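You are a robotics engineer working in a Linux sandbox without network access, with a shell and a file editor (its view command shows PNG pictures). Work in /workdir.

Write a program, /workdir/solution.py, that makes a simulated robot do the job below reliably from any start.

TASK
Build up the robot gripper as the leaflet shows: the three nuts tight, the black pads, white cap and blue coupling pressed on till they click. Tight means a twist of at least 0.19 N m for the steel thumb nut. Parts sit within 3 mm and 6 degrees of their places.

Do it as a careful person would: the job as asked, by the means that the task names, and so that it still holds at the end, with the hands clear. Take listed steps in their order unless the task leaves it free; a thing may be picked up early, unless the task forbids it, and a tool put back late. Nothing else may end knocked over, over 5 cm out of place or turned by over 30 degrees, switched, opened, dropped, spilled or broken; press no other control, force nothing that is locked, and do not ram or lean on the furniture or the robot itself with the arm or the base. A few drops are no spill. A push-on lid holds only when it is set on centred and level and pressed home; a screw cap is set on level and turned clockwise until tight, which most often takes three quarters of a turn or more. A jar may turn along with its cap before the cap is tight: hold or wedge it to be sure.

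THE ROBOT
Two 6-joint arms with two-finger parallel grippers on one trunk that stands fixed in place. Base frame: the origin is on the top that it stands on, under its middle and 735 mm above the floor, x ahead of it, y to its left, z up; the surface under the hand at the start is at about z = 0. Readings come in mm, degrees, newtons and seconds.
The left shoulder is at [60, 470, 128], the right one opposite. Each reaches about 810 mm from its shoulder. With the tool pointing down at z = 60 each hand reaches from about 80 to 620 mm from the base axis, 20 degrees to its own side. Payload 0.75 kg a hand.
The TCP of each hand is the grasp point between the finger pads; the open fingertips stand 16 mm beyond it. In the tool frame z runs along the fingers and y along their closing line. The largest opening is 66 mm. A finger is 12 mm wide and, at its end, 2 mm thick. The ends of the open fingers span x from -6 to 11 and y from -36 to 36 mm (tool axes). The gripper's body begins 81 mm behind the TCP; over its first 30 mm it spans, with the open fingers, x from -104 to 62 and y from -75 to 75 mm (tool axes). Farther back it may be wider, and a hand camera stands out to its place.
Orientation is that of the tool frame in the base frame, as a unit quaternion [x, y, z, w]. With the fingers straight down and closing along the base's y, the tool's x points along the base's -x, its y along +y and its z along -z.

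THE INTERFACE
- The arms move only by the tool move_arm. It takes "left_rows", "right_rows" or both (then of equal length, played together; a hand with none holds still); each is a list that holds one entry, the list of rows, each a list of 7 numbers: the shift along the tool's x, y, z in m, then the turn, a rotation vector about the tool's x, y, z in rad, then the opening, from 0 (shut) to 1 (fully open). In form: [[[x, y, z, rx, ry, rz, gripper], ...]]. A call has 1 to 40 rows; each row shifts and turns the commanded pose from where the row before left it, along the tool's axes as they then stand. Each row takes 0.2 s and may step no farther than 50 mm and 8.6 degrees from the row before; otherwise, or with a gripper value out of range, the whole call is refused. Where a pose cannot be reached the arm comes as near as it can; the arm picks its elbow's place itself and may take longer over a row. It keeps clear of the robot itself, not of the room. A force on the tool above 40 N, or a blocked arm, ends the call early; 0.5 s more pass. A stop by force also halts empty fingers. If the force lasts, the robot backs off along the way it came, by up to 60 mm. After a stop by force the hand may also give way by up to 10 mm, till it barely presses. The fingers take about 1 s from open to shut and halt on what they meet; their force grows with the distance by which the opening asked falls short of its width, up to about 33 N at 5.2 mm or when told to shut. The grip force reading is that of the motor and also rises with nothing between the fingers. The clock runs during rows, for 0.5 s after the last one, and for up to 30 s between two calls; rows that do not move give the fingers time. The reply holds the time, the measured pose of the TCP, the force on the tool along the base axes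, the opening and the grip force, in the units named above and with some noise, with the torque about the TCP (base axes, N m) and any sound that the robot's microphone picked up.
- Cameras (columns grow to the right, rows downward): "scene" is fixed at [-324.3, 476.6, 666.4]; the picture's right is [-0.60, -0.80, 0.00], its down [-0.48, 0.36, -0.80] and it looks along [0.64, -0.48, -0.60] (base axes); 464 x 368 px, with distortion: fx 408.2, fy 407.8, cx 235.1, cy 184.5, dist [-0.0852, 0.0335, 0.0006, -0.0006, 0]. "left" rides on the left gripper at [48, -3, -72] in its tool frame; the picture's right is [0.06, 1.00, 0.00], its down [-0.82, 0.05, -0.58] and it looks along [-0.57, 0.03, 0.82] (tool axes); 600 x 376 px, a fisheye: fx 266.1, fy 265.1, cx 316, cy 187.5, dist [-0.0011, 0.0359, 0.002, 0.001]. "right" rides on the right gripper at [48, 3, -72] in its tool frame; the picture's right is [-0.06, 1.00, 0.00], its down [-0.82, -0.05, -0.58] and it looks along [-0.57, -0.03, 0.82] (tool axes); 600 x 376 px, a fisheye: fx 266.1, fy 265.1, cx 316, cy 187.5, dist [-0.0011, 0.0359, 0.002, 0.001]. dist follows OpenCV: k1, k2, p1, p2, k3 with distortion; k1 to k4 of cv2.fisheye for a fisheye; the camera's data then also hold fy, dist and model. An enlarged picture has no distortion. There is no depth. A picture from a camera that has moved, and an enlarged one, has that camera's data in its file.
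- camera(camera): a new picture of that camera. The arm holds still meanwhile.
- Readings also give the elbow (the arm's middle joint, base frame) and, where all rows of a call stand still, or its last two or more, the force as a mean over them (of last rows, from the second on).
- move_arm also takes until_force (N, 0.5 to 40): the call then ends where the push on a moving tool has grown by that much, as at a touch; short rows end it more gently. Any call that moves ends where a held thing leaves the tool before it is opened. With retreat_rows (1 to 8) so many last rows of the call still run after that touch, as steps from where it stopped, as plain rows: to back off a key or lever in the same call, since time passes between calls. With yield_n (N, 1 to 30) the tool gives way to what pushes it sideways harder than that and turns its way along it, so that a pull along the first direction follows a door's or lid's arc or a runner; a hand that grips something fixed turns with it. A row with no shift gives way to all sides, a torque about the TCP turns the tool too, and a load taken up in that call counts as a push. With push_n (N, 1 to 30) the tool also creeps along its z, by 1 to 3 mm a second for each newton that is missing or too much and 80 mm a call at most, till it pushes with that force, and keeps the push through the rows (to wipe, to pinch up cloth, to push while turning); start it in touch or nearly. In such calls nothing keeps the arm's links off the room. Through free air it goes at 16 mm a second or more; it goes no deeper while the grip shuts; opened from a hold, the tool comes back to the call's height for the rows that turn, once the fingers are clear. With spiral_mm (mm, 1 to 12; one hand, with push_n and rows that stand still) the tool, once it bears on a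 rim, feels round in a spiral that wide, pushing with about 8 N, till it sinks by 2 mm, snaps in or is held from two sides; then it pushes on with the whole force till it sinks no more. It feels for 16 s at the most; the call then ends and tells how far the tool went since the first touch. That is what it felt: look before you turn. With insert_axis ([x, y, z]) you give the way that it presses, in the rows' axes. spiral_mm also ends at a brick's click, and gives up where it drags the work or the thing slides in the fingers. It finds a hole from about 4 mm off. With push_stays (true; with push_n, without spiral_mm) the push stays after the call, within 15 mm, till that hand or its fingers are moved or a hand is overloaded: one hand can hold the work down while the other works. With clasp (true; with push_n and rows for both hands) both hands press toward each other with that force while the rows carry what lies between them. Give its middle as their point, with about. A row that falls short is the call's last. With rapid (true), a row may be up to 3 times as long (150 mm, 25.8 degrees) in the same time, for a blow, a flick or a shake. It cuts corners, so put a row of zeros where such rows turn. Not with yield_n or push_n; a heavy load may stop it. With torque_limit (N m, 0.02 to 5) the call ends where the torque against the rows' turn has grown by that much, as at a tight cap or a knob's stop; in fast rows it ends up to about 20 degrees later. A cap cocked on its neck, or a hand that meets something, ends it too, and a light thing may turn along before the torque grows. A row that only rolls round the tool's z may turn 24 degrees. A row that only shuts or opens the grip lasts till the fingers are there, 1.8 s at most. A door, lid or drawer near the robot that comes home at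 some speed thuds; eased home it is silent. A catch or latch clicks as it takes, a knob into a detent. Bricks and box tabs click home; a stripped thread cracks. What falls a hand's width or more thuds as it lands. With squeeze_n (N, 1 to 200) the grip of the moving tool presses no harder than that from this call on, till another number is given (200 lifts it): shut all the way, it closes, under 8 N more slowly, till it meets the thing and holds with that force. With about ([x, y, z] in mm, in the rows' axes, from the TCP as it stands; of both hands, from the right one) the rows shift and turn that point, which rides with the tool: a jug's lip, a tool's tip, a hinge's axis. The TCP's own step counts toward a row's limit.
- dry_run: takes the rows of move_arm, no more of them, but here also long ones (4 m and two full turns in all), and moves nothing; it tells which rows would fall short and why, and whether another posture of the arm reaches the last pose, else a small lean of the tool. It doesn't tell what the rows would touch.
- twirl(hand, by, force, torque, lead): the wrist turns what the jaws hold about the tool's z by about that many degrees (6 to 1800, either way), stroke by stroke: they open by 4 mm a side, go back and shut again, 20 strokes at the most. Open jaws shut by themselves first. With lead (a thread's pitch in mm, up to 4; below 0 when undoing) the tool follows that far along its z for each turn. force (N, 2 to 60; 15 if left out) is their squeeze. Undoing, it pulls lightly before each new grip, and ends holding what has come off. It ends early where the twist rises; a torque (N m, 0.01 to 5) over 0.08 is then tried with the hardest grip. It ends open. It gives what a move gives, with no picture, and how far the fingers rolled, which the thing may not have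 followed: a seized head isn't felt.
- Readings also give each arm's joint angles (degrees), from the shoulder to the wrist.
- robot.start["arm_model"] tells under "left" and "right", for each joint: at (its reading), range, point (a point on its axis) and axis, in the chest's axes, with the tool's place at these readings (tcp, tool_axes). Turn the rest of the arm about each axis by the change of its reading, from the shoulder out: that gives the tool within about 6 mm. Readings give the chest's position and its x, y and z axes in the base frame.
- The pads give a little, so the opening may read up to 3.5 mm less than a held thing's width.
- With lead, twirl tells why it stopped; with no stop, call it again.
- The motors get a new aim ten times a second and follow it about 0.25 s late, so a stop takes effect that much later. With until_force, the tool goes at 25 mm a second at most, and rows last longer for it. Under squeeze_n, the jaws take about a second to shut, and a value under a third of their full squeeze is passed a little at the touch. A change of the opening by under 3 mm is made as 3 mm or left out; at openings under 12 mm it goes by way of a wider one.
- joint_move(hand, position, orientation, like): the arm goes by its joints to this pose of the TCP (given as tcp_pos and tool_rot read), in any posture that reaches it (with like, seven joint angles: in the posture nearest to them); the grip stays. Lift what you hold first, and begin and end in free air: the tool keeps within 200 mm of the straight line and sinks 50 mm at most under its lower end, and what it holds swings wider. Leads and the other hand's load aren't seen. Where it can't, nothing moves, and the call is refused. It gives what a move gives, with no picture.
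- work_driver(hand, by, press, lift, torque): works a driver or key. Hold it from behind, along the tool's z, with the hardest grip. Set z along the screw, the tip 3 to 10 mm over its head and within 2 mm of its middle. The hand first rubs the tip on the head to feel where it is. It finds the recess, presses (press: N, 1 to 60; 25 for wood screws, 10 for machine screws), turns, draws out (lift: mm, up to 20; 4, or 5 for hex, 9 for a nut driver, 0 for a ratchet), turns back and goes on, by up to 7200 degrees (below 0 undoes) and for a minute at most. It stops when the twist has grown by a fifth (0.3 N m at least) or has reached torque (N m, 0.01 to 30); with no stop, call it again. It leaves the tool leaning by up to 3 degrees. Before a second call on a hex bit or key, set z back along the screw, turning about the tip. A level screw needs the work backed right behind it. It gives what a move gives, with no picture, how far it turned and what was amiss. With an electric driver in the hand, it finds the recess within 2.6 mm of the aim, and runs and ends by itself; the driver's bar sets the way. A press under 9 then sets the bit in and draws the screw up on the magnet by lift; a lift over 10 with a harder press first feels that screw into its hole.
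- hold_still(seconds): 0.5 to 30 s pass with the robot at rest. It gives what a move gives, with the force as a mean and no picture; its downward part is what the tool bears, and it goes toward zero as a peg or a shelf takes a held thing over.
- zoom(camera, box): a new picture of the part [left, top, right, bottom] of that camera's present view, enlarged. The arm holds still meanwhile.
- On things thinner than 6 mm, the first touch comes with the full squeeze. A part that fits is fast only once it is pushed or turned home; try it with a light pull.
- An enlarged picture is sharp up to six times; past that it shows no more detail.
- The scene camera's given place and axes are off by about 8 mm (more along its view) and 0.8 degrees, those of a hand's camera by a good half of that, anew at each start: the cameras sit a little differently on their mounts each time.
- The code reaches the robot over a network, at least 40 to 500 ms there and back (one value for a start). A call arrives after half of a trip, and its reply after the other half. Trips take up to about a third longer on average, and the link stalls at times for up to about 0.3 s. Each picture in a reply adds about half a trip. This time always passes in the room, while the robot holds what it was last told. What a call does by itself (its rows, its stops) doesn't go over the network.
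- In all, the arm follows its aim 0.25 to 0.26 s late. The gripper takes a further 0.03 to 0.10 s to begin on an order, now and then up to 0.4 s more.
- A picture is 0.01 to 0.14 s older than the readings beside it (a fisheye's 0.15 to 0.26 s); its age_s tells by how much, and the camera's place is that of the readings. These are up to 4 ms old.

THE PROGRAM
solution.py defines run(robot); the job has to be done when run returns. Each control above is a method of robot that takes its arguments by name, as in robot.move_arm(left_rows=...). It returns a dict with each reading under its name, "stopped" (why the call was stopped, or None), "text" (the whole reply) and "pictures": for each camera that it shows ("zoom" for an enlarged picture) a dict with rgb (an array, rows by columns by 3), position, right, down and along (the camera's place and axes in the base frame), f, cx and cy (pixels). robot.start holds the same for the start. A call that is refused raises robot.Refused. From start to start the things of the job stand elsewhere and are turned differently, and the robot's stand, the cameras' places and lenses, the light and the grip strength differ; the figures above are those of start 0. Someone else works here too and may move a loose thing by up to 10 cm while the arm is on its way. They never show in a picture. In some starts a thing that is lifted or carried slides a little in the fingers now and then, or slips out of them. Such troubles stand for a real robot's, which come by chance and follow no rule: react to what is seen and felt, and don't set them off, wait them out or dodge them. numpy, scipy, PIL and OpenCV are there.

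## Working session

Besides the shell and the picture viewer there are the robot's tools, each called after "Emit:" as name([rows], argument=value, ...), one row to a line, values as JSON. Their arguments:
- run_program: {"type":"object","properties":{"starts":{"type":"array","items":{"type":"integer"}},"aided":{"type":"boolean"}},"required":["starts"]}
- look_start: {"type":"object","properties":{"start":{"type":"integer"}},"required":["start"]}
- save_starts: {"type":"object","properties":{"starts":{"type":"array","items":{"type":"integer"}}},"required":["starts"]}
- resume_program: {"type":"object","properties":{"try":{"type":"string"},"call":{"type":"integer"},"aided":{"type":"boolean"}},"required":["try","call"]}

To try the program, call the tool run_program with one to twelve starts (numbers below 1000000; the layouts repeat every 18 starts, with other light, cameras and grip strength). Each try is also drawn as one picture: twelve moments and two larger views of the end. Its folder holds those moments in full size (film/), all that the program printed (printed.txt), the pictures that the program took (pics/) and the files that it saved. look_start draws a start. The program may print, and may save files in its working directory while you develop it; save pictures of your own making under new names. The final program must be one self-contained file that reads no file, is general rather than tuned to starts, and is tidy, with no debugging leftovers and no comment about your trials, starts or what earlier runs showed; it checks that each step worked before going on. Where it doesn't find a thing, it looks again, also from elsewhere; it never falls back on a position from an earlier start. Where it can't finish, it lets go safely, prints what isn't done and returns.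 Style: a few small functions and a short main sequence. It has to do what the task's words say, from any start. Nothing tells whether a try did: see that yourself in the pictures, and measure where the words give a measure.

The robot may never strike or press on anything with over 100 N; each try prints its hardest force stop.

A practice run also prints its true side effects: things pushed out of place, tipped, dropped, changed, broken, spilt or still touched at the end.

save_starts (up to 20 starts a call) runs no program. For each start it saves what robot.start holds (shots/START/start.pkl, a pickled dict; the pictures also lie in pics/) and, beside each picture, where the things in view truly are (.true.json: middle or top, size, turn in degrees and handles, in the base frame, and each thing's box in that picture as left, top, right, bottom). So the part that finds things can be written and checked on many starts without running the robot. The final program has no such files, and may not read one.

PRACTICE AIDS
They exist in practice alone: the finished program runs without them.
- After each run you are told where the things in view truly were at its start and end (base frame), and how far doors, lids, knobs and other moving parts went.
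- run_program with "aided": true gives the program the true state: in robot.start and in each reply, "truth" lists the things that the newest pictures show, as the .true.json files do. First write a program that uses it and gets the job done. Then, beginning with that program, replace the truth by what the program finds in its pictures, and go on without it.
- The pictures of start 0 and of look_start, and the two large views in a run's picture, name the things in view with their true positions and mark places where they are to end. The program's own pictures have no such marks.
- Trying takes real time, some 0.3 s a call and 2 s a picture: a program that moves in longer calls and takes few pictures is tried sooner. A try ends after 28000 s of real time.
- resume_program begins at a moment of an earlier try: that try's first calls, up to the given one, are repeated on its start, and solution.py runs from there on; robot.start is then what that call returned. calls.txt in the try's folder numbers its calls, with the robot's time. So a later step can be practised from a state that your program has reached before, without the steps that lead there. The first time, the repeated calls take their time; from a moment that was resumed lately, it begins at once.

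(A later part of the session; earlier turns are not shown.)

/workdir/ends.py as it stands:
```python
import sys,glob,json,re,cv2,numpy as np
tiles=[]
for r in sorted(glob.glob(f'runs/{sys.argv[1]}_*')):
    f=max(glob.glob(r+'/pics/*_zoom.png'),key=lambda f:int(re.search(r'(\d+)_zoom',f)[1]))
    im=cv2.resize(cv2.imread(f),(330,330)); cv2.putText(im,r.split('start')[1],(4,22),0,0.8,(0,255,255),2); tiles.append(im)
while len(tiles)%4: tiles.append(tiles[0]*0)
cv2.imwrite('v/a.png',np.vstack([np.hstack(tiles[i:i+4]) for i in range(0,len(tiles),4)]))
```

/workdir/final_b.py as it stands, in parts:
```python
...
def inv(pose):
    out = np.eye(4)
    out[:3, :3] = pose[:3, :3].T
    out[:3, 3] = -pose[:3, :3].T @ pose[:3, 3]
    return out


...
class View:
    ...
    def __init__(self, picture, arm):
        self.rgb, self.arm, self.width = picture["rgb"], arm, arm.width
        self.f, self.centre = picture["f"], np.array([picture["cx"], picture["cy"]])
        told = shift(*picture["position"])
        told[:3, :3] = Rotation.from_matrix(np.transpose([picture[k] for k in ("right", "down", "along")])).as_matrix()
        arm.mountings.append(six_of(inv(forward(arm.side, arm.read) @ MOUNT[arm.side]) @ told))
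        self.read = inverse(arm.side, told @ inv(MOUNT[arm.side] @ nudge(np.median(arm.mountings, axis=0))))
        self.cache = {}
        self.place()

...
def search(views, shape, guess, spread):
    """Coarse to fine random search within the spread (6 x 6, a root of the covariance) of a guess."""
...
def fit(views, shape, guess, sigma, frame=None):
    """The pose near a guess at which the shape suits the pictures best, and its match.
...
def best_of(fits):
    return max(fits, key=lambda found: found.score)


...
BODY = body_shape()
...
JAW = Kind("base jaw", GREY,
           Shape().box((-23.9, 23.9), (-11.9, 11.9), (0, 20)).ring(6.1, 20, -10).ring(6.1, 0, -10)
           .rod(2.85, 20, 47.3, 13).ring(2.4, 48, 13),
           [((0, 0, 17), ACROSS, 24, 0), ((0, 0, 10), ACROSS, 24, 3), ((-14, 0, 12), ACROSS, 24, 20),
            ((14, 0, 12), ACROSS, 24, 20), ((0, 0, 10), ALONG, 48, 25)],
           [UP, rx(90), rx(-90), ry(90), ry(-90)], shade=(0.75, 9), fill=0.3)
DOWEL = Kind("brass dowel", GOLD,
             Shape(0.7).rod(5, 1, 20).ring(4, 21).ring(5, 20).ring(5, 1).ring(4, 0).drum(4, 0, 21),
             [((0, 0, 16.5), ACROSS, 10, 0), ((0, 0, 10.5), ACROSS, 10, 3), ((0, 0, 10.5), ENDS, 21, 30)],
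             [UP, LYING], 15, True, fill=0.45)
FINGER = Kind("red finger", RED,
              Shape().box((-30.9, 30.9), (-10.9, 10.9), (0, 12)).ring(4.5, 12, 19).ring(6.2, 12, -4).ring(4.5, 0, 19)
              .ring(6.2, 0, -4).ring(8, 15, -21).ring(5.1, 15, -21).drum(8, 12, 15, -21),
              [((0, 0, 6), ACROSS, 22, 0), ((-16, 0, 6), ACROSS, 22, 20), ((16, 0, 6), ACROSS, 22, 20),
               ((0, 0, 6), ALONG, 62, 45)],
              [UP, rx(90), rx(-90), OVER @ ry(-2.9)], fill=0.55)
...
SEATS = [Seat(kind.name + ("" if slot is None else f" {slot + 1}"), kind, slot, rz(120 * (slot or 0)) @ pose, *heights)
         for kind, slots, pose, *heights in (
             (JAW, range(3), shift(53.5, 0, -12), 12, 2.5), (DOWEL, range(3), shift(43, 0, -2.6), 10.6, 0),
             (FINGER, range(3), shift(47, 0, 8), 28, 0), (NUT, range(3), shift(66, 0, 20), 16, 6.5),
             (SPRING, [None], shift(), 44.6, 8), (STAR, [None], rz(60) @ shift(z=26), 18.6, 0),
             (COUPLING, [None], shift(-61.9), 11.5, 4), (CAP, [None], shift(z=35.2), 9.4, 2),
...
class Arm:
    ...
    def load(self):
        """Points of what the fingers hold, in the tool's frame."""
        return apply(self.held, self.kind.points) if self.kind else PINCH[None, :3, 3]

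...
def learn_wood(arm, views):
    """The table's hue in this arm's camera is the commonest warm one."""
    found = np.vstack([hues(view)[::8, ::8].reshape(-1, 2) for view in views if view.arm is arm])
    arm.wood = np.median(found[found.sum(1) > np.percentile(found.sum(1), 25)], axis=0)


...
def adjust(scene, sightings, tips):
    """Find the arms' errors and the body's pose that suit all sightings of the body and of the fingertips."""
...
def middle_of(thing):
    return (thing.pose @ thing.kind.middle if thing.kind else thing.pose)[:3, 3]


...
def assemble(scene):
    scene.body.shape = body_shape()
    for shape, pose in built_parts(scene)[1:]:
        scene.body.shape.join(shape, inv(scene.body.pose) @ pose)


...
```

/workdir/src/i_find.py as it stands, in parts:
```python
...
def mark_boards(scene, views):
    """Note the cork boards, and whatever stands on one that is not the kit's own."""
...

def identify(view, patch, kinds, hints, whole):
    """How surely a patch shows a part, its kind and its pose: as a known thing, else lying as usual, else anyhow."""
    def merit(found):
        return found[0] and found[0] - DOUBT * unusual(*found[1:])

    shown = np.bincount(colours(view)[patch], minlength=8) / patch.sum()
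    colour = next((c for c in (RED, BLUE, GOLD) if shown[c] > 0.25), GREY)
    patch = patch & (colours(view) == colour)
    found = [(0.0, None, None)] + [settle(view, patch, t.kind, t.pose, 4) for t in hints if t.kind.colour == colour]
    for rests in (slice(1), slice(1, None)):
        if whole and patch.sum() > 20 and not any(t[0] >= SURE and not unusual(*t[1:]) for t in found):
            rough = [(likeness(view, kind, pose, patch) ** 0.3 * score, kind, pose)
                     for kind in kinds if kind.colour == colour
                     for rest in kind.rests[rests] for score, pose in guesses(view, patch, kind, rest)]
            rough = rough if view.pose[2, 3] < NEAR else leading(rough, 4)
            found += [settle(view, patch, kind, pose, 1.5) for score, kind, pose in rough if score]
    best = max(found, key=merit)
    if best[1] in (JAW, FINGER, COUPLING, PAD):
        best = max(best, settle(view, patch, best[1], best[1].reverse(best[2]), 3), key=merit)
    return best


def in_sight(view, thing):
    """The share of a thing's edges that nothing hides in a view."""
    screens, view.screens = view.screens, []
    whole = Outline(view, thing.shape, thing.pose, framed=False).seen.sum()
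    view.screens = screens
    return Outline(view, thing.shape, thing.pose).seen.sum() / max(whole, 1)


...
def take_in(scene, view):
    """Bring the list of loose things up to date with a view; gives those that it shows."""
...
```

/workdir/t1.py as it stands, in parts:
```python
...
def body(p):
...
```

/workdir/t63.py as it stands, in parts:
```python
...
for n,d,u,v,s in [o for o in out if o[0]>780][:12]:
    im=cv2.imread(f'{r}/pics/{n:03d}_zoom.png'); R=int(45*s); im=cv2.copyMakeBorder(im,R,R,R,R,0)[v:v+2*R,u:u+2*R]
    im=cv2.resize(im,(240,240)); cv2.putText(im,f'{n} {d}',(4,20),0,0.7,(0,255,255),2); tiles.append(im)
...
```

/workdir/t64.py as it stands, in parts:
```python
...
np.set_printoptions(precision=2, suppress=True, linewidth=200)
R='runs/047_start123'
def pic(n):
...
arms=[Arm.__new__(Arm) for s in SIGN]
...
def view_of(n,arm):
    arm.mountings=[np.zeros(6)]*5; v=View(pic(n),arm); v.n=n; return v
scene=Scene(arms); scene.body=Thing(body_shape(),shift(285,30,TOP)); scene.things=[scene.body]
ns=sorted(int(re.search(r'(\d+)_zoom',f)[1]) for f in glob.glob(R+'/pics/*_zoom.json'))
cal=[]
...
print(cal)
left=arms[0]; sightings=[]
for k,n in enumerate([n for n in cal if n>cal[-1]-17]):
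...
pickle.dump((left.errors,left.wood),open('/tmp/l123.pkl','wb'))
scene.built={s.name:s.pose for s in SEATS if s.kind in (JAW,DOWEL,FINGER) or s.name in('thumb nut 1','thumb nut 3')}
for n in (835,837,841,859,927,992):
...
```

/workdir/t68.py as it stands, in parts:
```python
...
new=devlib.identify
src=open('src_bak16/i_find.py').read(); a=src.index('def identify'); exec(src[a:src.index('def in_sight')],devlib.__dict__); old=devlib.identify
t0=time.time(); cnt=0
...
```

View /workdir/v/a.png

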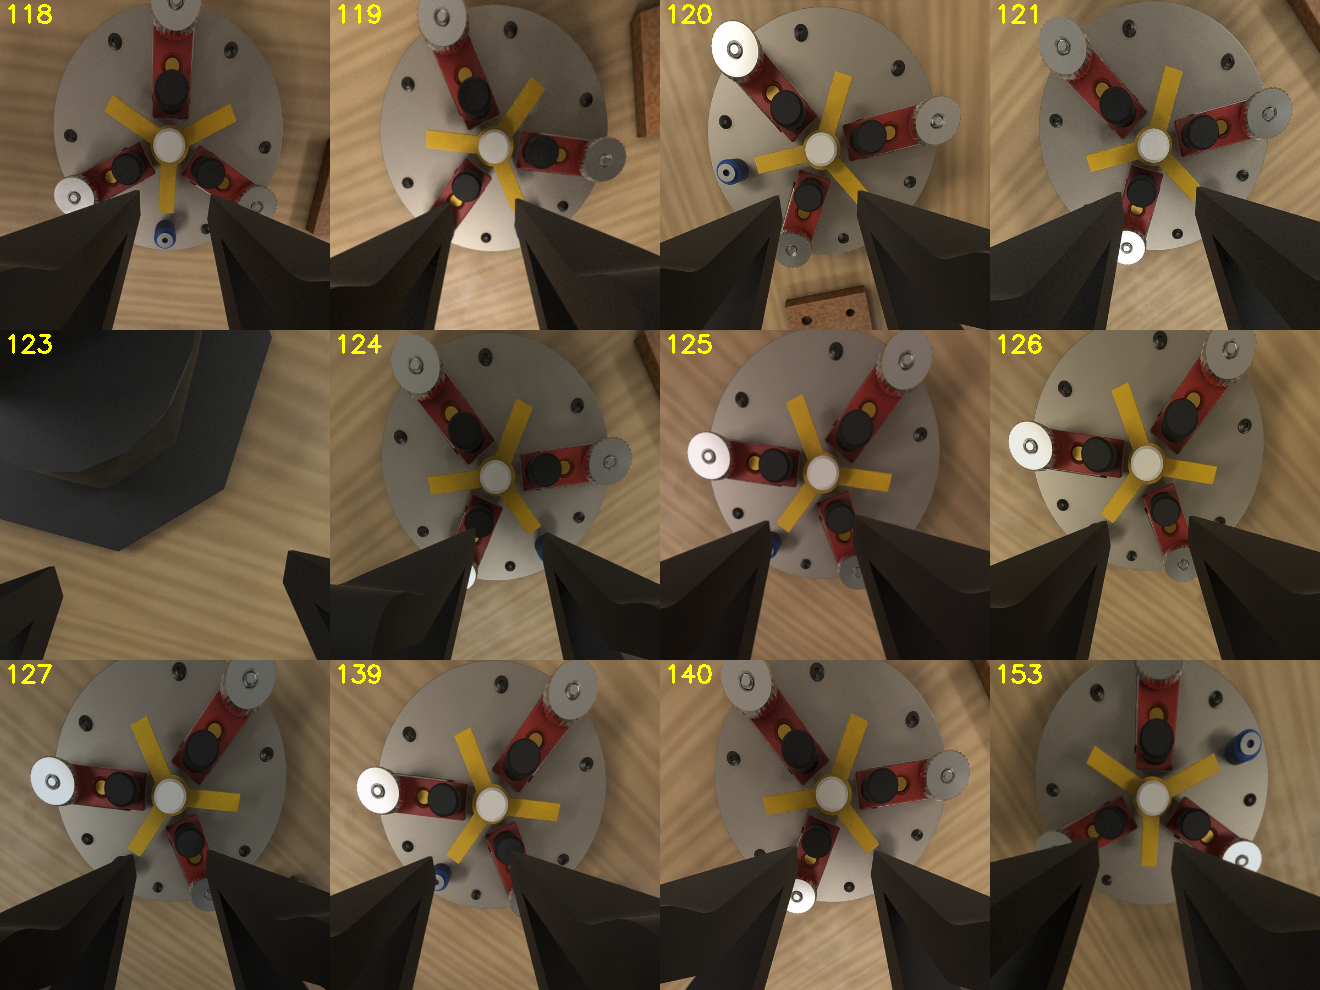

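Emit:
run_program(starts=[123,128,129,130,131,132,133,134,136,137,141])

```text
start 123: the program ran to its end; ended at 2360 s after 1240 calls; force stops 0; side effects: none; picture: runs/048_start123/film.png
truly, at the start (base frame, mm): base jaw middle [147.0, -77.0, 24.0], turned -86.0 degrees; brass dowel middle [227.0, 196.0, 11.0], turned 20.0 degrees; gripper finger middle [138.0, 356.0, 8.0], turned 163.0 degrees; base jaw middle [85.0, 281.0, 24.0], turned -124.0 degrees; brass dowel middle [236.0, -342.0, 11.0], turned -164.0 degrees; gripper finger middle [263.0, 219.0, 8.0], turned 90.0 degrees; base jaw middle [116.0, 48.0, 24.0], turned 7.0 degrees; brass dowel middle [266.0, -87.0, 11.0], turned -42.0 degrees; gripper finger middle [61.0, 110.0, 8.0], turned 30.0 degrees; ejector spring middle [383.0, -100.0, 13.0], turned 149.0 degrees; ejector star middle [346.0, 240.0, 4.0], turned 131.0 degrees; steel thumb nut middle [416.0, -215.0, 8.0], turned 118.0 degrees; grip pad middle [442.0, 162.0, 8.0], turned -88.0 degrees; steel thumb nut middle [395.0, 112.0, 8.0], turned 74.0 degrees; grip pad middle [414.0, -154.0, 8.0], turned 166.0 degrees; steel thumb nut middle [355.0, -40.0, 8.0], turned 71.0 degrees
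truly, at the end (base frame, mm): base jaw middle [258.0, -17.0, 70.0], turned -121.0 degrees; brass dowel middle [264.0, 67.0, 66.0], turned 22.0 degrees; gripper finger middle [261.0, -10.0, 73.0], turned -120.0 degrees; base jaw middle [339.0, 30.0, 70.0], turned 0.0 degrees; brass dowel middle [328.0, 30.0, 66.0], turned 17.0 degrees; gripper finger middle [261.0, 70.0, 73.0], turned 120.0 degrees; base jaw middle [258.0, 76.0, 70.0], turned 119.0 degrees; brass dowel middle [263.0, -7.0, 66.0], turned -38.0 degrees; gripper finger middle [332.0, 30.0, 73.0], turned 0.0 degrees; ejector spring middle [285.0, 30.0, 71.0], turned 155.0 degrees; ejector star middle [289.0, 37.0, 88.0], turned 150.0 degrees; steel thumb nut middle [252.0, -27.0, 85.0], turned 126.0 degrees; grip pad middle [311.0, 30.0, 91.0], turned 29.0 degrees; steel thumb nut middle [351.0, 30.0, 85.0], turned 45.0 degrees; grip pad middle [272.0, 52.0, 91.0], turned 147.0 degrees; steel thumb nut middle [252.0, 87.0, 85.0], turned 27.0 degrees
Setback with a white cap: the part does not show under the fingers
The gripper is built up.

start 128: the program ran to its end; ended at 2279 s after 1021 calls; force stops 0; side effects: none; picture: runs/048_start128/film.png
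truly, at the start (base frame, mm): base jaw middle [117.0, -180.0, 24.0], turned 150.0 degrees; brass dowel middle [175.0, -256.0, 11.0], turned 19.0 degrees; gripper finger middle [399.0, 49.0, 8.0], turned -106.0 degrees; base jaw middle [155.0, -19.0, 24.0], turned -124.0 degrees; brass dowel middle [323.0, -151.0, 11.0], turned 109.0 degrees; gripper finger middle [171.0, -109.0, 8.0], turned 179.0 degrees; base jaw middle [165.0, 225.0, 24.0], turned 161.0 degrees; brass dowel middle [404.0, -359.0, 11.0], turned 76.0 degrees; gripper finger middle [480.0, 293.0, 8.0], turned -109.0 degrees; ejector spring middle [373.0, -25.0, 13.0], turned -98.0 degrees; ejector star middle [364.0, 242.0, 4.0], turned 131.0 degrees; steel thumb nut middle [369.0, -303.0, 8.0], turned -85.0 degrees; grip pad middle [324.0, 99.0, 8.0], turned -146.0 degrees; steel thumb nut middle [438.0, -268.0, 8.0], turned 176.0 degrees; grip pad middle [381.0, -238.0, 8.0], turned 89.0 degrees; steel thumb nut middle [328.0, -384.0, 8.0], turned 148.0 degrees
truly, at the end (base frame, mm): base jaw middle [258.0, 26.0, 70.0], turned 119.0 degrees; brass dowel middle [264.0, -57.0, 66.0], turned 22.0 degrees; gripper finger middle [261.0, 20.0, 73.0], turned 117.0 degrees; base jaw middle [258.0, -67.0, 70.0], turned -121.0 degrees; brass dowel middle [328.0, -20.0, 66.0], turned 75.0 degrees; gripper finger middle [333.0, -20.0, 73.0], turned 0.0 degrees; base jaw middle [339.0, -20.0, 70.0], turned 0.0 degrees; brass dowel middle [263.0, 17.0, 66.0], turned 165.0 degrees; gripper finger middle [261.0, -61.0, 73.0], turned -121.0 degrees; ejector spring middle [285.0, -21.0, 71.0], turned 168.0 degrees; ejector star middle [289.0, -27.0, 88.0], turned 30.0 degrees; steel thumb nut middle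 [252.0, -77.0, 85.0], turned -69.0 degrees; grip pad middle [312.0, -20.0, 91.0], turned 23.0 degrees; steel thumb nut middle [351.0, -20.0, 85.0], turned -170.0 degrees; grip pad middle [271.0, 2.0, 91.0], turned 146.0 degrees; steel thumb nut middle [252.0, 37.0, 85.0], turned -170.0 degrees
Setback with a spring: stopped in row 4 (right hand): the held thing left the tool; the commanded pose is now the measured one
The gripper is built up.

start 129: the program ran to its end; ended at 2194 s after 1133 calls; force stops 0; side effects: none; picture: runs/048_start129/film.png
truly, at the start (base frame, mm): base jaw middle [441.0, 113.0, 24.0], turned -62.0 degrees; brass dowel middle [455.0, -151.0, 11.0], turned -41.0 degrees; gripper finger middle [88.0, -123.0, 8.0], turned 17.0 degrees; base jaw middle [87.0, 160.0, 24.0], turned -94.0 degrees; brass dowel middle [341.0, -342.0, 11.0], turned 128.0 degrees; gripper finger middle [200.0, 139.0, 8.0], turned 70.0 degrees; base jaw middle [317.0, 247.0, 24.0], turned -124.0 degrees; brass dowel middle [240.0, -130.0, 11.0], turned 117.0 degrees; gripper finger middle [352.0, 173.0, 8.0], turned -86.0 degrees; ejector spring middle [289.0, -361.0, 13.0], turned 48.0 degrees; ejector star middle [392.0, -104.0, 4.0], turned -105.0 degrees; steel thumb nut middle [167.0, 22.0, 8.0], turned -153.0 degrees; grip pad middle [444.0, -363.0, 8.0], turned 129.0 degrees; steel thumb nut middle [333.0, -225.0, 8.0], turned -179.0 degrees; grip pad middle [474.0, -310.0, 8.0], turned -112.0 degrees; steel thumb nut middle [443.0, -210.0, 8.0], turned 44.0 degrees
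truly, at the end (base frame, mm): base jaw middle [339.0, -20.0, 70.0], turned 0.0 degrees; brass dowel middle [263.0, 17.0, 66.0], turned 24.0 degrees; gripper finger middle [331.0, -21.0, 73.0], turned 0.0 degrees; base jaw middle [258.0, -67.0, 70.0], turned -121.0 degrees; brass dowel middle [328.0, -20.0, 66.0], turned 114.0 degrees; gripper finger middle [261.0, 20.0, 73.0], turned 119.0 degrees; base jaw middle [258.0, 26.0, 70.0], turned 119.0 degrees; brass dowel middle [264.0, -58.0, 66.0], turned 118.0 degrees; gripper finger middle [261.0, -62.0, 73.0], turned -120.0 degrees; ejector spring middle [286.0, -21.0, 71.0], turned 173.0 degrees; ejector star middle [277.0, -21.0, 88.0], turned -89.0 degrees; steel thumb nut middle [351.0, -20.0, 85.0], turned 175.0 degrees; grip pad middle [310.0, -21.0, 91.0], turned -37.0 degrees; steel thumb nut middle [252.0, -77.0, 85.0], turned -168.0 degrees; grip pad middle [272.0, 2.0, 91.0], turned 133.0 degrees; steel thumb nut middle [252.0, 37.0, 85.0], turned 72.0 degrees
The gripper is built up.

start 130: the program ran to its end; ended at 2382 s after 1131 calls; force stops 0; side effects: none; picture: runs/048_start130/film.png
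truly, at the start (base frame, mm): base jaw middle [382.0, -40.0, 24.0], turned 63.0 degrees; brass dowel middle [399.0, -261.0, 11.0], turned -153.0 degrees; gripper finger middle [380.0, -132.0, 8.0], turned 21.0 degrees; base jaw middle [159.0, 97.0, 24.0], turned -41.0 degrees; brass dowel middle [284.0, -359.0, 11.0], turned 117.0 degrees; gripper finger middle [273.0, 240.0, 8.0], turned -91.0 degrees; base jaw middle [339.0, 228.0, 24.0], turned -23.0 degrees; brass dowel middle [189.0, -325.0, 11.0], turned 39.0 degrees; gripper finger middle [427.0, 147.0, 8.0], turned 100.0 degrees; ejector spring middle [348.0, -197.0, 13.0], turned 88.0 degrees; ejector star middle [318.0, 138.0, 4.0], turned -12.0 degrees; steel thumb nut middle [446.0, -151.0, 8.0], turned 96.0 degrees; grip pad middle [443.0, -63.0, 8.0], turned -27.0 degrees; steel thumb nut middle [259.0, -115.0, 8.0], turned -28.0 degrees; grip pad middle [439.0, 8.0, 8.0], turned 155.0 degrees; steel thumb nut middle [154.0, -253.0, 8.0], turned 0.0 degrees
truly, at the end (base frame, mm): base jaw middle [258.0, -67.0, 70.0], turned -120.0 degrees; brass dowel middle [328.0, -20.0, 66.0], turned -171.0 degrees; gripper finger middle [332.0, -20.0, 73.0], turned 0.0 degrees; base jaw middle [258.0, 27.0, 70.0], turned 120.0 degrees; brass dowel middle [264.0, -57.0, 66.0], turned 144.0 degrees; gripper finger middle [261.0, -61.0, 73.0], turned -121.0 degrees; base jaw middle [339.0, -20.0, 70.0], turned 0.0 degrees; brass dowel middle [263.0, 17.0, 66.0], turned 98.0 degrees; gripper finger middle [261.0, 21.0, 73.0], turned 118.0 degrees; ejector spring middle [285.0, -21.0, 71.0], turned 101.0 degrees; ejector star middle [277.0, -20.0, 88.0], turned -90.0 degrees; steel thumb nut middle [351.0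, -20.0, 85.0], turned 98.0 degrees; grip pad middle [272.0, -43.0, 91.0], turned -79.0 degrees; steel thumb nut middle [252.0, -77.0, 85.0], turned -46.0 degrees; grip pad middle [271.0, 2.0, 91.0], turned 137.0 degrees; steel thumb nut middle [252.0, 37.0, 85.0], turned -19.0 degrees
The gripper is built up.

start 131: the program ran to its end; ended at 2202 s after 1054 calls; force stops 0; side effects: none; picture: runs/048_start131/film.png
truly, at the start (base frame, mm): base jaw middle [142.0, 28.0, 24.0], turned 176.0 degrees; brass dowel middle [384.0, -291.0, 11.0], turned 96.0 degrees; gripper finger middle [92.0, 180.0, 8.0], turned -68.0 degrees; base jaw middle [369.0, 75.0, 24.0], turned 7.0 degrees; brass dowel middle [428.0, -84.0, 11.0], turned 178.0 degrees; gripper finger middle [305.0, 195.0, 8.0], turned -176.0 degrees; base jaw middle [361.0, 254.0, 24.0], turned -34.0 degrees; brass dowel middle [184.0, -128.0, 11.0], turned -149.0 degrees; gripper finger middle [263.0, 271.0, 8.0], turned 163.0 degrees; ejector spring middle [224.0, 139.0, 13.0], turned 137.0 degrees; ejector star middle [397.0, 153.0, 4.0], turned 3.0 degrees; steel thumb nut middle [110.0, -331.0, 8.0], turned -62.0 degrees; grip pad middle [190.0, -227.0, 8.0], turned -150.0 degrees; steel thumb nut middle [419.0, -37.0, 8.0], turned -50.0 degrees; grip pad middle [367.0, -190.0, 8.0], turned -18.0 degrees; steel thumb nut middle [333.0, -345.0, 8.0], turned 157.0 degrees
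truly, at the end (base frame, mm): base jaw middle [258.0, 27.0, 70.0], turned 120.0 degrees; brass dowel middle [328.0, -20.0, 66.0], turned 82.0 degrees; gripper finger middle [262.0, -60.0, 73.0], turned -120.0 degrees; base jaw middle [258.0, -67.0, 70.0], turned -120.0 degrees; brass dowel middle [264.0, -57.0, 66.0], turned -167.0 degrees; gripper finger middle [261.0, 21.0, 73.0], turned 121.0 degrees; base jaw middle [339.0, -20.0, 70.0], turned -1.0 degrees; brass dowel middle [263.0, 17.0, 66.0], turned -119.0 degrees; gripper finger middle [332.0, -20.0, 73.0], turned 0.0 degrees; ejector spring middle [284.0, -20.0, 71.0], turned 127.0 degrees; ejector star middle [277.0, -20.0, 88.0], turned -90.0 degrees; steel thumb nut middle [252.0, 37.0, 85.0], turned -4.0 degrees; grip pad middle [272.0, -42.0, 91.0], turned -163.0 degrees; steel thumb nut middle [252.0, -77.0, 85.0], turned -39.0 degrees; grip pad middle [311.0, -20.0, 91.0], turned -33.0 degrees; steel thumb nut middle [351.0, -20.0, 85.0], turned 170.0 degrees
Setback with a thumb nut: the part does not show under the fingers
The gripper is built up.

start 132: the program ran to its end; ended at 2295 s after 1087 calls; force stops 0; side effects: none; picture: runs/048_start132/film.png
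truly, at the start (base frame, mm): base jaw middle [200.0, 237.0, 24.0], turned 10.0 degrees; brass dowel middle [426.0, 6.0, 11.0], turned 93.0 degrees; gripper finger middle [375.0, 58.0, 8.0], turned 42.0 degrees; base jaw middle [431.0, 141.0, 24.0], turned 122.0 degrees; brass dowel middle [109.0, -257.0, 11.0], turned -109.0 degrees; gripper finger middle [135.0, 121.0, 8.0], turned 6.0 degrees; base jaw middle [309.0, 171.0, 24.0], turned -132.0 degrees; brass dowel middle [373.0, -226.0, 11.0], turned -117.0 degrees; gripper finger middle [363.0, 314.0, 8.0], turned -122.0 degrees; ejector spring middle [331.0, -368.0, 13.0], turned -176.0 degrees; ejector star middle [476.0, 286.0, 4.0], turned -70.0 degrees; steel thumb nut middle [150.0, -64.0, 8.0], turned 160.0 degrees; grip pad middle [250.0, -129.0, 8.0], turned 97.0 degrees; steel thumb nut middle [378.0, -88.0, 8.0], turned 121.0 degrees; grip pad middle [159.0, 54.0, 8.0], turned -174.0 degrees; steel thumb nut middle [223.0, 72.0, 8.0], turned -38.0 degrees
truly, at the end (base frame, mm): base jaw middle [258.0, -67.0, 70.0], turned -120.0 degrees; brass dowel middle [328.0, -20.0, 66.0], turned 170.0 degrees; gripper finger middle [332.0, -20.0, 73.0], turned -1.0 degrees; base jaw middle [258.0, 27.0, 70.0], turned 119.0 degrees; brass dowel middle [263.0, 17.0, 66.0], turned -80.0 degrees; gripper finger middle [261.0, 21.0, 73.0], turned 118.0 degrees; base jaw middle [339.0, -20.0, 70.0], turned -1.0 degrees; brass dowel middle [264.0, -57.0, 66.0], turned -104.0 degrees; gripper finger middle [261.0, -61.0, 73.0], turned -121.0 degrees; ejector spring middle [284.0, -21.0, 71.0], turned -143.0 degrees; ejector star middle [289.0, -13.0, 88.0], turned 149.0 degrees; steel thumb nut middle [351.0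, -20.0, 85.0], turned 127.0 degrees; grip pad middle [272.0, -43.0, 91.0], turned -144.0 degrees; steel thumb nut middle [252.0, -77.0, 85.0], turned -176.0 degrees; grip pad middle [271.0, 2.0, 91.0], turned 98.0 degrees; steel thumb nut middle [252.0, 37.0, 85.0], turned -60.0 degrees
The gripper is built up.

start 133: the program ran to its end; ended at 2126 s after 1062 calls; force stops 0; side effects: none; picture: runs/048_start133/film.png
truly, at the start (base frame, mm): base jaw middle [220.0, 282.0, 24.0], turned -111.0 degrees; brass dowel middle [470.0, -246.0, 11.0], turned -72.0 degrees; gripper finger middle [410.0, 84.0, 8.0], turned 16.0 degrees; base jaw middle [434.0, -30.0, 24.0], turned -9.0 degrees; brass dowel middle [372.0, 36.0, 11.0], turned -176.0 degrees; gripper finger middle [116.0, 85.0, 8.0], turned 170.0 degrees; base jaw middle [147.0, -13.0, 24.0], turned 114.0 degrees; brass dowel middle [508.0, -277.0, 11.0], turned 112.0 degrees; gripper finger middle [69.0, 165.0, 8.0], turned -178.0 degrees; ejector spring middle [385.0, -174.0, 13.0], turned 60.0 degrees; ejector star middle [243.0, 180.0, 4.0], turned 159.0 degrees; steel thumb nut middle [395.0, -299.0, 8.0], turned 106.0 degrees; grip pad middle [453.0, -291.0, 8.0], turned 135.0 degrees; steel thumb nut middle [233.0, -379.0, 8.0], turned -65.0 degrees; grip pad middle [449.0, -134.0, 8.0], turned 91.0 degrees; steel thumb nut middle [140.0, -86.0, 8.0], turned -43.0 degrees
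truly, at the end (base frame, mm): base jaw middle [339.0, -20.0, 70.0], turned 0.0 degrees; brass dowel middle [263.0, 17.0, 66.0], turned 31.0 degrees; gripper finger middle [332.0, -20.0, 73.0], turned -2.0 degrees; base jaw middle [258.0, -67.0, 70.0], turned -121.0 degrees; brass dowel middle [328.0, -20.0, 66.0], turned -55.0 degrees; gripper finger middle [261.0, 20.0, 73.0], turned 120.0 degrees; base jaw middle [258.0, 26.0, 70.0], turned 120.0 degrees; brass dowel middle [264.0, -57.0, 66.0], turned 157.0 degrees; gripper finger middle [262.0, -61.0, 73.0], turned -121.0 degrees; ejector spring middle [284.0, -21.0, 71.0], turned 98.0 degrees; ejector star middle [289.0, -14.0, 88.0], turned 149.0 degrees; steel thumb nut middle [252.0, -77.0, 85.0], turned 117.0 degrees; grip pad middle [272.0, 2.0, 91.0], turned 147.0 degrees; steel thumb nut middle [252.0, 37.0, 85.0], turned -35.0 degrees; grip pad middle [273.0, -43.0, 91.0], turned -135.0 degrees; steel thumb nut middle [351.0, -20.0, 85.0], turned -75.0 degrees
The gripper is built up.

start 134: the program ran to its end; ended at 2132 s after 1092 calls; force stops 0; side effects: none; picture: runs/048_start134/film.png
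truly, at the start (base frame, mm): base jaw middle [347.0, -129.0, 24.0], turned -129.0 degrees; brass dowel middle [184.0, -21.0, 11.0], turned 36.0 degrees; gripper finger middle [307.0, 316.0, 8.0], turned -138.0 degrees; base jaw middle [125.0, -1.0, 24.0], turned -144.0 degrees; brass dowel middle [142.0, -314.0, 11.0], turned -178.0 degrees; gripper finger middle [417.0, 296.0, 8.0], turned 46.0 degrees; base jaw middle [337.0, 106.0, 24.0], turned -69.0 degrees; brass dowel middle [347.0, -181.0, 11.0], turned -29.0 degrees; gripper finger middle [188.0, 180.0, 8.0], turned 64.0 degrees; ejector spring middle [126.0, -109.0, 13.0], turned -45.0 degrees; ejector star middle [424.0, 193.0, 4.0], turned -57.0 degrees; steel thumb nut middle [412.0, -224.0, 8.0], turned -42.0 degrees; grip pad middle [277.0, 77.0, 8.0], turned 34.0 degrees; steel thumb nut middle [307.0, -440.0, 8.0], turned 71.0 degrees; grip pad middle [344.0, -301.0, 8.0], turned -171.0 degrees; steel thumb nut middle [417.0, -22.0, 8.0], turned -156.0 degrees
truly, at the end (base frame, mm): base jaw middle [258.0, -66.0, 70.0], turned -120.0 degrees; brass dowel middle [263.0, 17.0, 66.0], turned 141.0 degrees; gripper finger middle [261.0, 21.0, 73.0], turned 120.0 degrees; base jaw middle [258.0, 27.0, 70.0], turned 120.0 degrees; brass dowel middle [328.0, -20.0, 66.0], turned 135.0 degrees; gripper finger middle [332.0, -20.0, 73.0], turned -1.0 degrees; base jaw middle [339.0, -20.0, 70.0], turned 1.0 degrees; brass dowel middle [263.0, -57.0, 66.0], turned -14.0 degrees; gripper finger middle [261.0, -60.0, 73.0], turned -121.0 degrees; ejector spring middle [286.0, -20.0, 71.0], turned -51.0 degrees; ejector star middle [277.0, -20.0, 88.0], turned -91.0 degrees; steel thumb nut middle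 [351.0, -20.0, 85.0], turned -30.0 degrees; grip pad middle [272.0, -42.0, 91.0], turned -137.0 degrees; steel thumb nut middle [252.0, 37.0, 85.0], turned 127.0 degrees; grip pad middle [311.0, -20.0, 91.0], turned -29.0 degrees; steel thumb nut middle [252.0, -77.0, 85.0], turned 70.0 degrees
The gripper is built up.

start 136: the program ran to its end; ended at 2266 s after 1094 calls; force stops 0; side effects: none; picture: runs/048_start136/film.png
truly, at the start (base frame, mm): base jaw middle [351.0, -111.0, 24.0], turned -138.0 degrees; brass dowel middle [384.0, 43.0, 11.0], turned -168.0 degrees; gripper finger middle [232.0, 112.0, 8.0], turned 85.0 degrees; base jaw middle [229.0, 318.0, 24.0], turned -156.0 degrees; brass dowel middle [87.0, -171.0, 11.0], turned 144.0 degrees; gripper finger middle [156.0, 210.0, 8.0], turned 134.0 degrees; base jaw middle [141.0, 134.0, 24.0], turned -9.0 degrees; brass dowel middle [431.0, -314.0, 11.0], turned -128.0 degrees; gripper finger middle [307.0, 277.0, 8.0], turned 90.0 degrees; ejector spring middle [319.0, 112.0, 13.0], turned -10.0 degrees; ejector star middle [506.0, 241.0, 4.0], turned 53.0 degrees; steel thumb nut middle [311.0, -364.0, 8.0], turned 82.0 degrees; grip pad middle [152.0, 55.0, 8.0], turned -29.0 degrees; steel thumb nut middle [198.0, -121.0, 8.0], turned -30.0 degrees; grip pad middle [380.0, -246.0, 8.0], turned 72.0 degrees; steel thumb nut middle [390.0, -306.0, 8.0], turned 13.0 degrees
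truly, at the end (base frame, mm): base jaw middle [258.0, -67.0, 70.0], turned -121.0 degrees; brass dowel middle [263.0, 17.0, 66.0], turned -166.0 degrees; gripper finger middle [262.0, -61.0, 73.0], turned -120.0 degrees; base jaw middle [339.0, -20.0, 70.0], turned -1.0 degrees; brass dowel middle [264.0, -57.0, 66.0], turned 115.0 degrees; gripper finger middle [261.0, 21.0, 73.0], turned 119.0 degrees; base jaw middle [258.0, 27.0, 70.0], turned 120.0 degrees; brass dowel middle [328.0, -20.0, 66.0], turned -130.0 degrees; gripper finger middle [332.0, -20.0, 73.0], turned 0.0 degrees; ejector spring middle [284.0, -21.0, 71.0], turned -18.0 degrees; ejector star middle [277.0, -20.0, 88.0], turned -91.0 degrees; steel thumb nut middle [252.0, 37.0, 85.0], turned 107.0 degrees; grip pad middle [271.0, 2.0, 91.0], turned 151.0 degrees; steel thumb nut middle [351.0, -20.0, 85.0], turned -64.0 degrees; grip pad middle [311.0, -20.0, 91.0], turned -51.0 degrees; steel thumb nut middle [252.0, -77.0, 85.0], turned 22.0 degrees
Setback with a white cap: the fingers have not closed on the part
The gripper is built up.

start 137: the program ran to its end; ended at 2004 s after 767 calls; force stops 0; side effects: none; picture: runs/048_start137/film.png
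truly, at the start (base frame, mm): base jaw middle [279.0, 130.0, 24.0], turned -126.0 degrees; brass dowel middle [274.0, 68.0, 11.0], turned -60.0 degrees; gripper finger middle [438.0, 189.0, 8.0], turned -168.0 degrees; base jaw middle [119.0, 216.0, 24.0], turned 81.0 degrees; brass dowel middle [79.0, -66.0, 11.0], turned 117.0 degrees; gripper finger middle [337.0, 176.0, 8.0], turned 91.0 degrees; base jaw middle [154.0, 109.0, 24.0], turned 129.0 degrees; brass dowel middle [172.0, 47.0, 5.0], turned -4.0 degrees; gripper finger middle [200.0, 311.0, 8.0], turned 158.0 degrees; ejector spring middle [466.0, -211.0, 13.0], turned 62.0 degrees; ejector star middle [152.0, 27.0, 4.0], turned 88.0 degrees; steel thumb nut middle [456.0, -413.0, 8.0], turned 1.0 degrees; grip pad middle [268.0, -127.0, 8.0], turned 134.0 degrees; steel thumb nut middle [193.0, -110.0, 8.0], turned -104.0 degrees; grip pad middle [421.0, -13.0, 8.0], turned -90.0 degrees; steel thumb nut middle [352.0, -99.0, 8.0], turned -62.0 degrees
truly, at the end (base frame, mm): base jaw middle [258.0, -67.0, 70.0], turned -121.0 degrees; brass dowel middle [328.0, -20.0, 66.0], turned 46.0 degrees; gripper finger middle [332.0, -20.0, 73.0], turned -1.0 degrees; base jaw middle [258.0, 27.0, 70.0], turned 120.0 degrees; brass dowel middle [263.0, 17.0, 66.0], turned 147.0 degrees; gripper finger middle [261.0, 20.0, 74.0], turned 119.0 degrees; base jaw middle [339.0, -20.0, 70.0], turned -1.0 degrees; brass dowel middle [264.0, -57.0, 66.0], turned 39.0 degrees; gripper finger middle [262.0, -61.0, 73.0], turned -121.0 degrees; ejector spring middle [466.0, -211.0, 13.0], turned 62.0 degrees; ejector star middle [152.0, 27.0, 4.0], turned 88.0 degrees; steel thumb nut middle [456.0, -413.0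, 8.0], turned 1.0 degrees; grip pad middle [268.0, -127.0, 8.0], turned 134.0 degrees; steel thumb nut middle [351.0, -20.0, 85.0], turned -122.0 degrees; grip pad middle [421.0, -13.0, 8.0], turned -90.0 degrees; steel thumb nut middle [252.0, -77.0, 85.0], turned 23.0 degrees
Setback with a thumb nut: the part does not show under the fingers
Setback with a thumb nut: the part does not show under the fingers
Setback with a thumb nut: the part does not show under the fingers
Setback with a thumb nut: the part does not show under the fingers
Setback with a thumb nut: the part does not show under the fingers
Setback with a thumb nut: the part does not show under the fingers
Not done: thumb nut 2, spring, yellow star, blue coupling, white cap, black pad 1, black pad 2, black pad 3

start 141: the program ran to its end; ended at 2578 s after 1283 calls; force stops 0; side effects: none; picture: runs/048_start141/film.png
truly, at the start (base frame, mm): base jaw middle [147.0, -77.0, 24.0], turned -86.0 degrees; brass dowel middle [227.0, 196.0, 11.0], turned 20.0 degrees; gripper finger middle [138.0, 356.0, 8.0], turned 163.0 degrees; base jaw middle [85.0, 281.0, 24.0], turned -124.0 degrees; brass dowel middle [236.0, -342.0, 11.0], turned -164.0 degrees; gripper finger middle [263.0, 219.0, 8.0], turned 90.0 degrees; base jaw middle [116.0, 48.0, 24.0], turned 7.0 degrees; brass dowel middle [266.0, -87.0, 11.0], turned -42.0 degrees; gripper finger middle [61.0, 110.0, 8.0], turned 30.0 degrees; ejector spring middle [383.0, -100.0, 13.0], turned 149.0 degrees; ejector star middle [346.0, 240.0, 4.0], turned 131.0 degrees; steel thumb nut middle [416.0, -215.0, 8.0], turned 118.0 degrees; grip pad middle [442.0, 162.0, 8.0], turned -88.0 degrees; steel thumb nut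 middle [395.0, 112.0, 8.0], turned 74.0 degrees; grip pad middle [414.0, -154.0, 8.0], turned 166.0 degrees; steel thumb nut middle [355.0, -40.0, 8.0], turned 71.0 degrees
truly, at the end (base frame, mm): base jaw middle [258.0, -17.0, 70.0], turned -120.0 degrees; brass dowel middle [263.0, 67.0, 66.0], turned 21.0 degrees; gripper finger middle [332.0, 30.0, 73.0], turned -1.0 degrees; base jaw middle [258.0, 76.0, 70.0], turned 119.0 degrees; brass dowel middle [328.0, 30.0, 66.0], turned 17.0 degrees; gripper finger middle [261.0, 70.0, 73.0], turned 119.0 degrees; base jaw middle [339.0, 30.0, 70.0], turned 0.0 degrees; brass dowel middle [263.0, -7.0, 66.0], turned -41.0 degrees; gripper finger middle [261.0, -11.0, 73.0], turned -120.0 degrees; ejector spring middle [285.0, 29.0, 71.0], turned 171.0 degrees; ejector star middle [289.0, 37.0, 88.0], turned 150.0 degrees; steel thumb nut middle [252.0, -27.0, 85.0], turned 133.0 degrees; grip pad middle [271.0, 7.0, 91.0], turned -151.0 degrees; steel thumb nut middle [351.0, 30.0, 85.0], turned 43.0 degrees; grip pad middle [271.0, 52.0, 91.0], turned 101.0 degrees; steel thumb nut middle [252.0, 87.0, 85.0], turned 22.0 degrees
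Setback with a base jaw: the fingers have not got round the part
Setback with a red finger: the part does not show under the fingers
The gripper is built up.
```

```bash
cd /workdir; cat > t70.py <<'E'
import glob,json,re,cv2,numpy as np
r='runs/048_start137'
P=np.array([456,-413,8.])
out=[];near=[]
for f in sorted(glob.glob(r+'/pics/*_zoom.json'),key=lambda f:int(re.search(r'(\d+)_zoom',f)[1])):
    n=int(re.search(r'(\d+)_zoom',f)[1]); j=json.load(open(f))
    if n>500 and j['position'][2]<200: near.append((n,[round(x) for x in j['position']]))
    d=P-np.array(j['position']); l=np.array([d@np.array(j[k]) for k in('right','down','along')])
    if l[2]<=0: continue
    u,v=j['cx']+j['f']*l[0]/l[2], j['cy']+j['f']*l[1]/l[2]
    im=cv2.imread(f[:-5]+'.png'); h,w=im.shape[:2]
    if 10<u<w-10 and 10<v<h-10: out.append((n,round(np.linalg.norm(d))))
print(out); print(near[-30:])
tiles=[]
for n,_ in near[-18:]:
    im=cv2.resize(cv2.imread(f'{r}/pics/{n:03d}_zoom.png'),(240,240)); cv2.putText(im,f'{n}',(4,20),0,0.7,(0,255,255),2); tiles.append(im)
cv2.imwrite('v/b.png',np.vstack([np.hstack(tiles[i:i+6]) for i in range(0,len(tiles),6)]))
E
python3 t70.py | cut -c1-900; python3 ends.py 048; cmp solution.py final_b.py && echo same
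```

```text
[(29, 375), (32, 339), (34, 379), (81, 526)]
[(749, [269, -137, 182]), (753, [235, -128, 127]), (759, [272, -123, 180]), (762, [245, -119, 188]), (764, [262, -133, 185]), (767, [235, -128, 127]), (773, [272, -121, 181]), (775, [279, -128, 186]), (777, [260, -122, 184]), (779, [275, -133, 184]), (784, [235, -128, 126]), (790, [266, -132, 186]), (792, [264, -130, 184]), (794, [246, -122, 181]), (796, [263, -130, 185]), (798, [264, -132, 186]), (800, [246, -122, 180]), (803, [264, -131, 184]), (805, [264, -132, 186]), (807, [245, -121, 179]), (809, [264, -130, 184]), (811, [264, -130, 182]), (813, [245, -120, 182]), (815, [263, -132, 184]), (817, [263, -133, 184]), (819, [262, -132, 182]), (822, [245, -119, 183]), (824, [263, -130, 187]), (826, [262, -131, 184]), (828, [246, -122, 182])]
same
```

View /workdir/v/b.png

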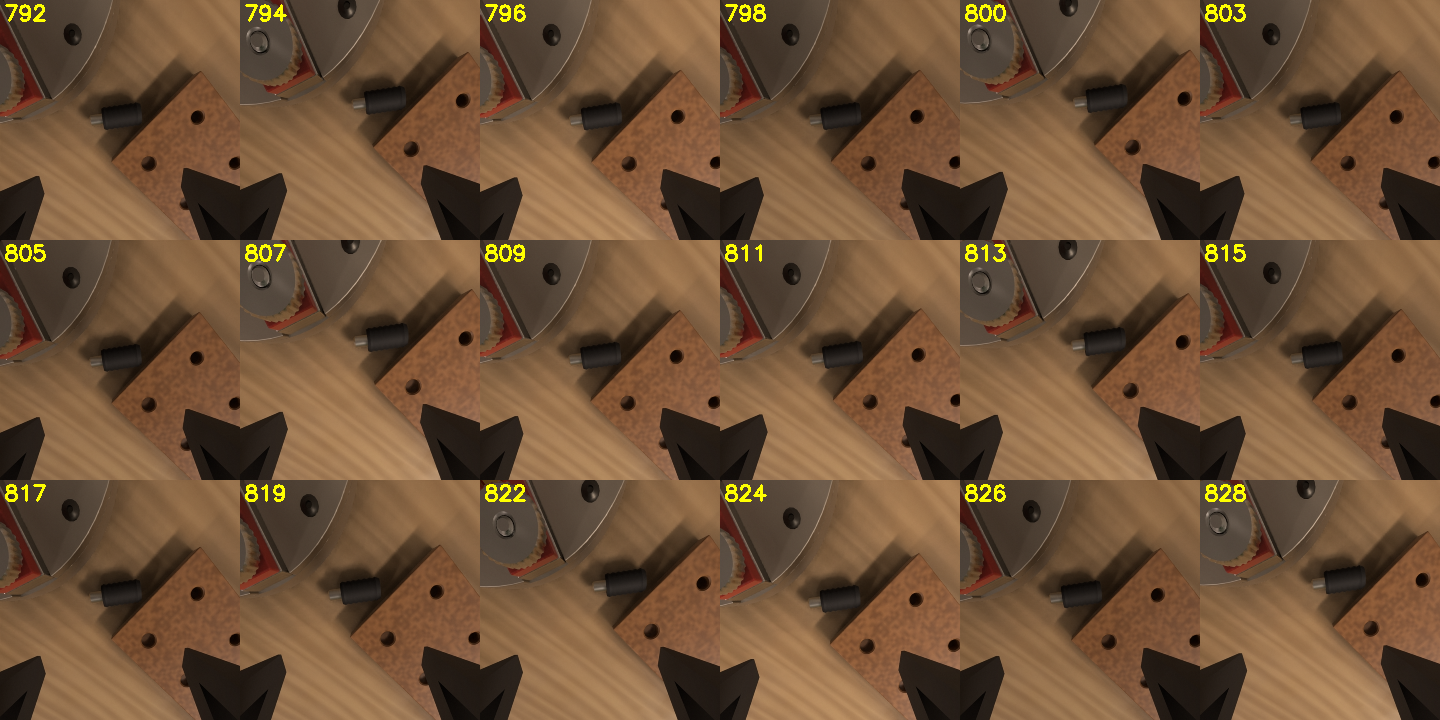

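View /workdir/v/a.png

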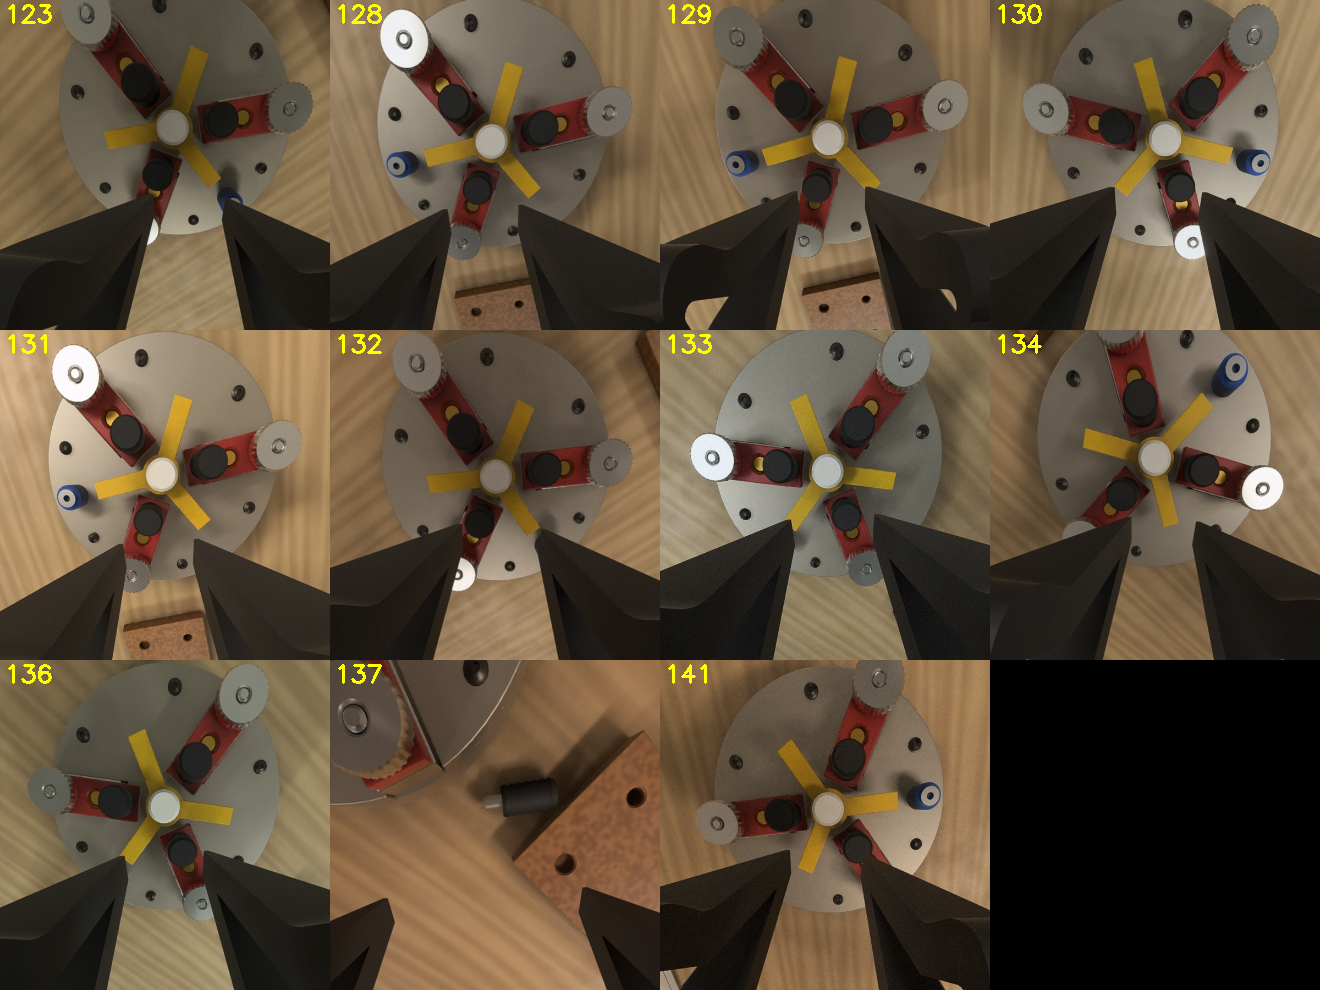

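```bash
cd /workdir; cat > t71.py <<'E'
s=open('t64.py').read().replace('047_start123','048_start137').replace('285,30','285,-20')
exec(s.split('left=arms[0]')[0])
import devlib
devlib.say=lambda *a:0
right=arms[1]; sightings=[]
for n in cal[1:9]:
    v=view_of(n,right); sigma=np.array([12,12,12,3.5,3.5,3.5])/(1,1.7,2.5,3.5,5)[min(len(sightings),4)]
    pose,score=best_of(fit([v],BODY,scene.body.pose,sigma*k) for k in (0.4,1))
    if score>0.65 and abs(v.read[3])<60: sightings.append((right,v.read,inv(v.pose)@pose)); adjust(scene,sightings,[])
print(len(sightings),right.errors,scene.body.pose[:3,3])
learn_wood(right,[view_of(n,right) for n in ns[9:15]])
scene.built={s.name:s.pose for s in SEATS if s.kind in (JAW,DOWEL,FINGER) or s.name in('thumb nut 1','thumb nut 3')}
assemble(scene); mark_boards(scene,[view_of(n,right) for n in ns[9:16]]); fixed=list(scene.things)
new=devlib.identify
src=open('src_bak16/i_find.py').read(); exec(src[src.index('def identify'):src.index('def in_sight')],devlib.__dict__); old=devlib.identify
for name,f in (('old',old),('new',new)):
    devlib.identify=f; scene.things=list(fixed)
    for n in (749,759,762,764,773,792,794,796,798):
        take_in(scene,view_of(n,right))
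        print(name,n,[(t.kind and t.kind.name,middle_of(t)[:2].round().tolist(),round(float(t.pose[2,2])),round(float(t.score),2)) for t in scene.things if t.loose])
E
timeout 100 python3 t71.py 2>&1 | cut -c1-220
```

```text
[50, 52, 55, 57, 60, 62, 65, 67, 70, 72, 76, 79, 89]
8 [-0.   -0.05  0.28 -0.93  0.19 -0.33  2.02 -6.46 -3.52 -0.19 -0.06 -0.1 ] [284.78 -21.78  57.95]
old 749 [('thumb nut', [270.0, -130.0], 0, 0.7)]
old 759 [('thumb nut', [271.0, -131.0], 0, 0.77)]
old 762 [('thumb nut', [270.0, -130.0], 0, 0.7)]
old 764 [('thumb nut', [271.0, -131.0], 0, 0.72)]
old 773 [('thumb nut', [271.0, -130.0], 0, 0.77)]
old 792 [('thumb nut', [271.0, -131.0], 0, 0.71)]
old 794 [('thumb nut', [270.0, -131.0], 0, 0.71)]
old 796 [('thumb nut', [271.0, -131.0], 0, 0.71)]
old 798 [('thumb nut', [270.0, -131.0], 0, 0.7), ('spring', [254.0, -121.0], 1, 0.64)]
new 749 [('thumb nut', [270.0, -130.0], 0, 0.7)]
new 759 [('thumb nut', [271.0, -131.0], 0, 0.77)]
new 762 [('thumb nut', [270.0, -130.0], 0, 0.7)]
new 764 [('thumb nut', [271.0, -131.0], 0, 0.72)]
new 773 [('thumb nut', [271.0, -130.0], 0, 0.77)]
new 792 [('thumb nut', [271.0, -131.0], 0, 0.71)]
new 794 [('thumb nut', [270.0, -131.0], 0, 0.71)]
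new 796 [('thumb nut', [271.0, -131.0], 0, 0.71)]
new 798 [('thumb nut', [270.0, -131.0], 0, 0.7), ('spring', [254.0, -121.0], 1, 0.64)]
```

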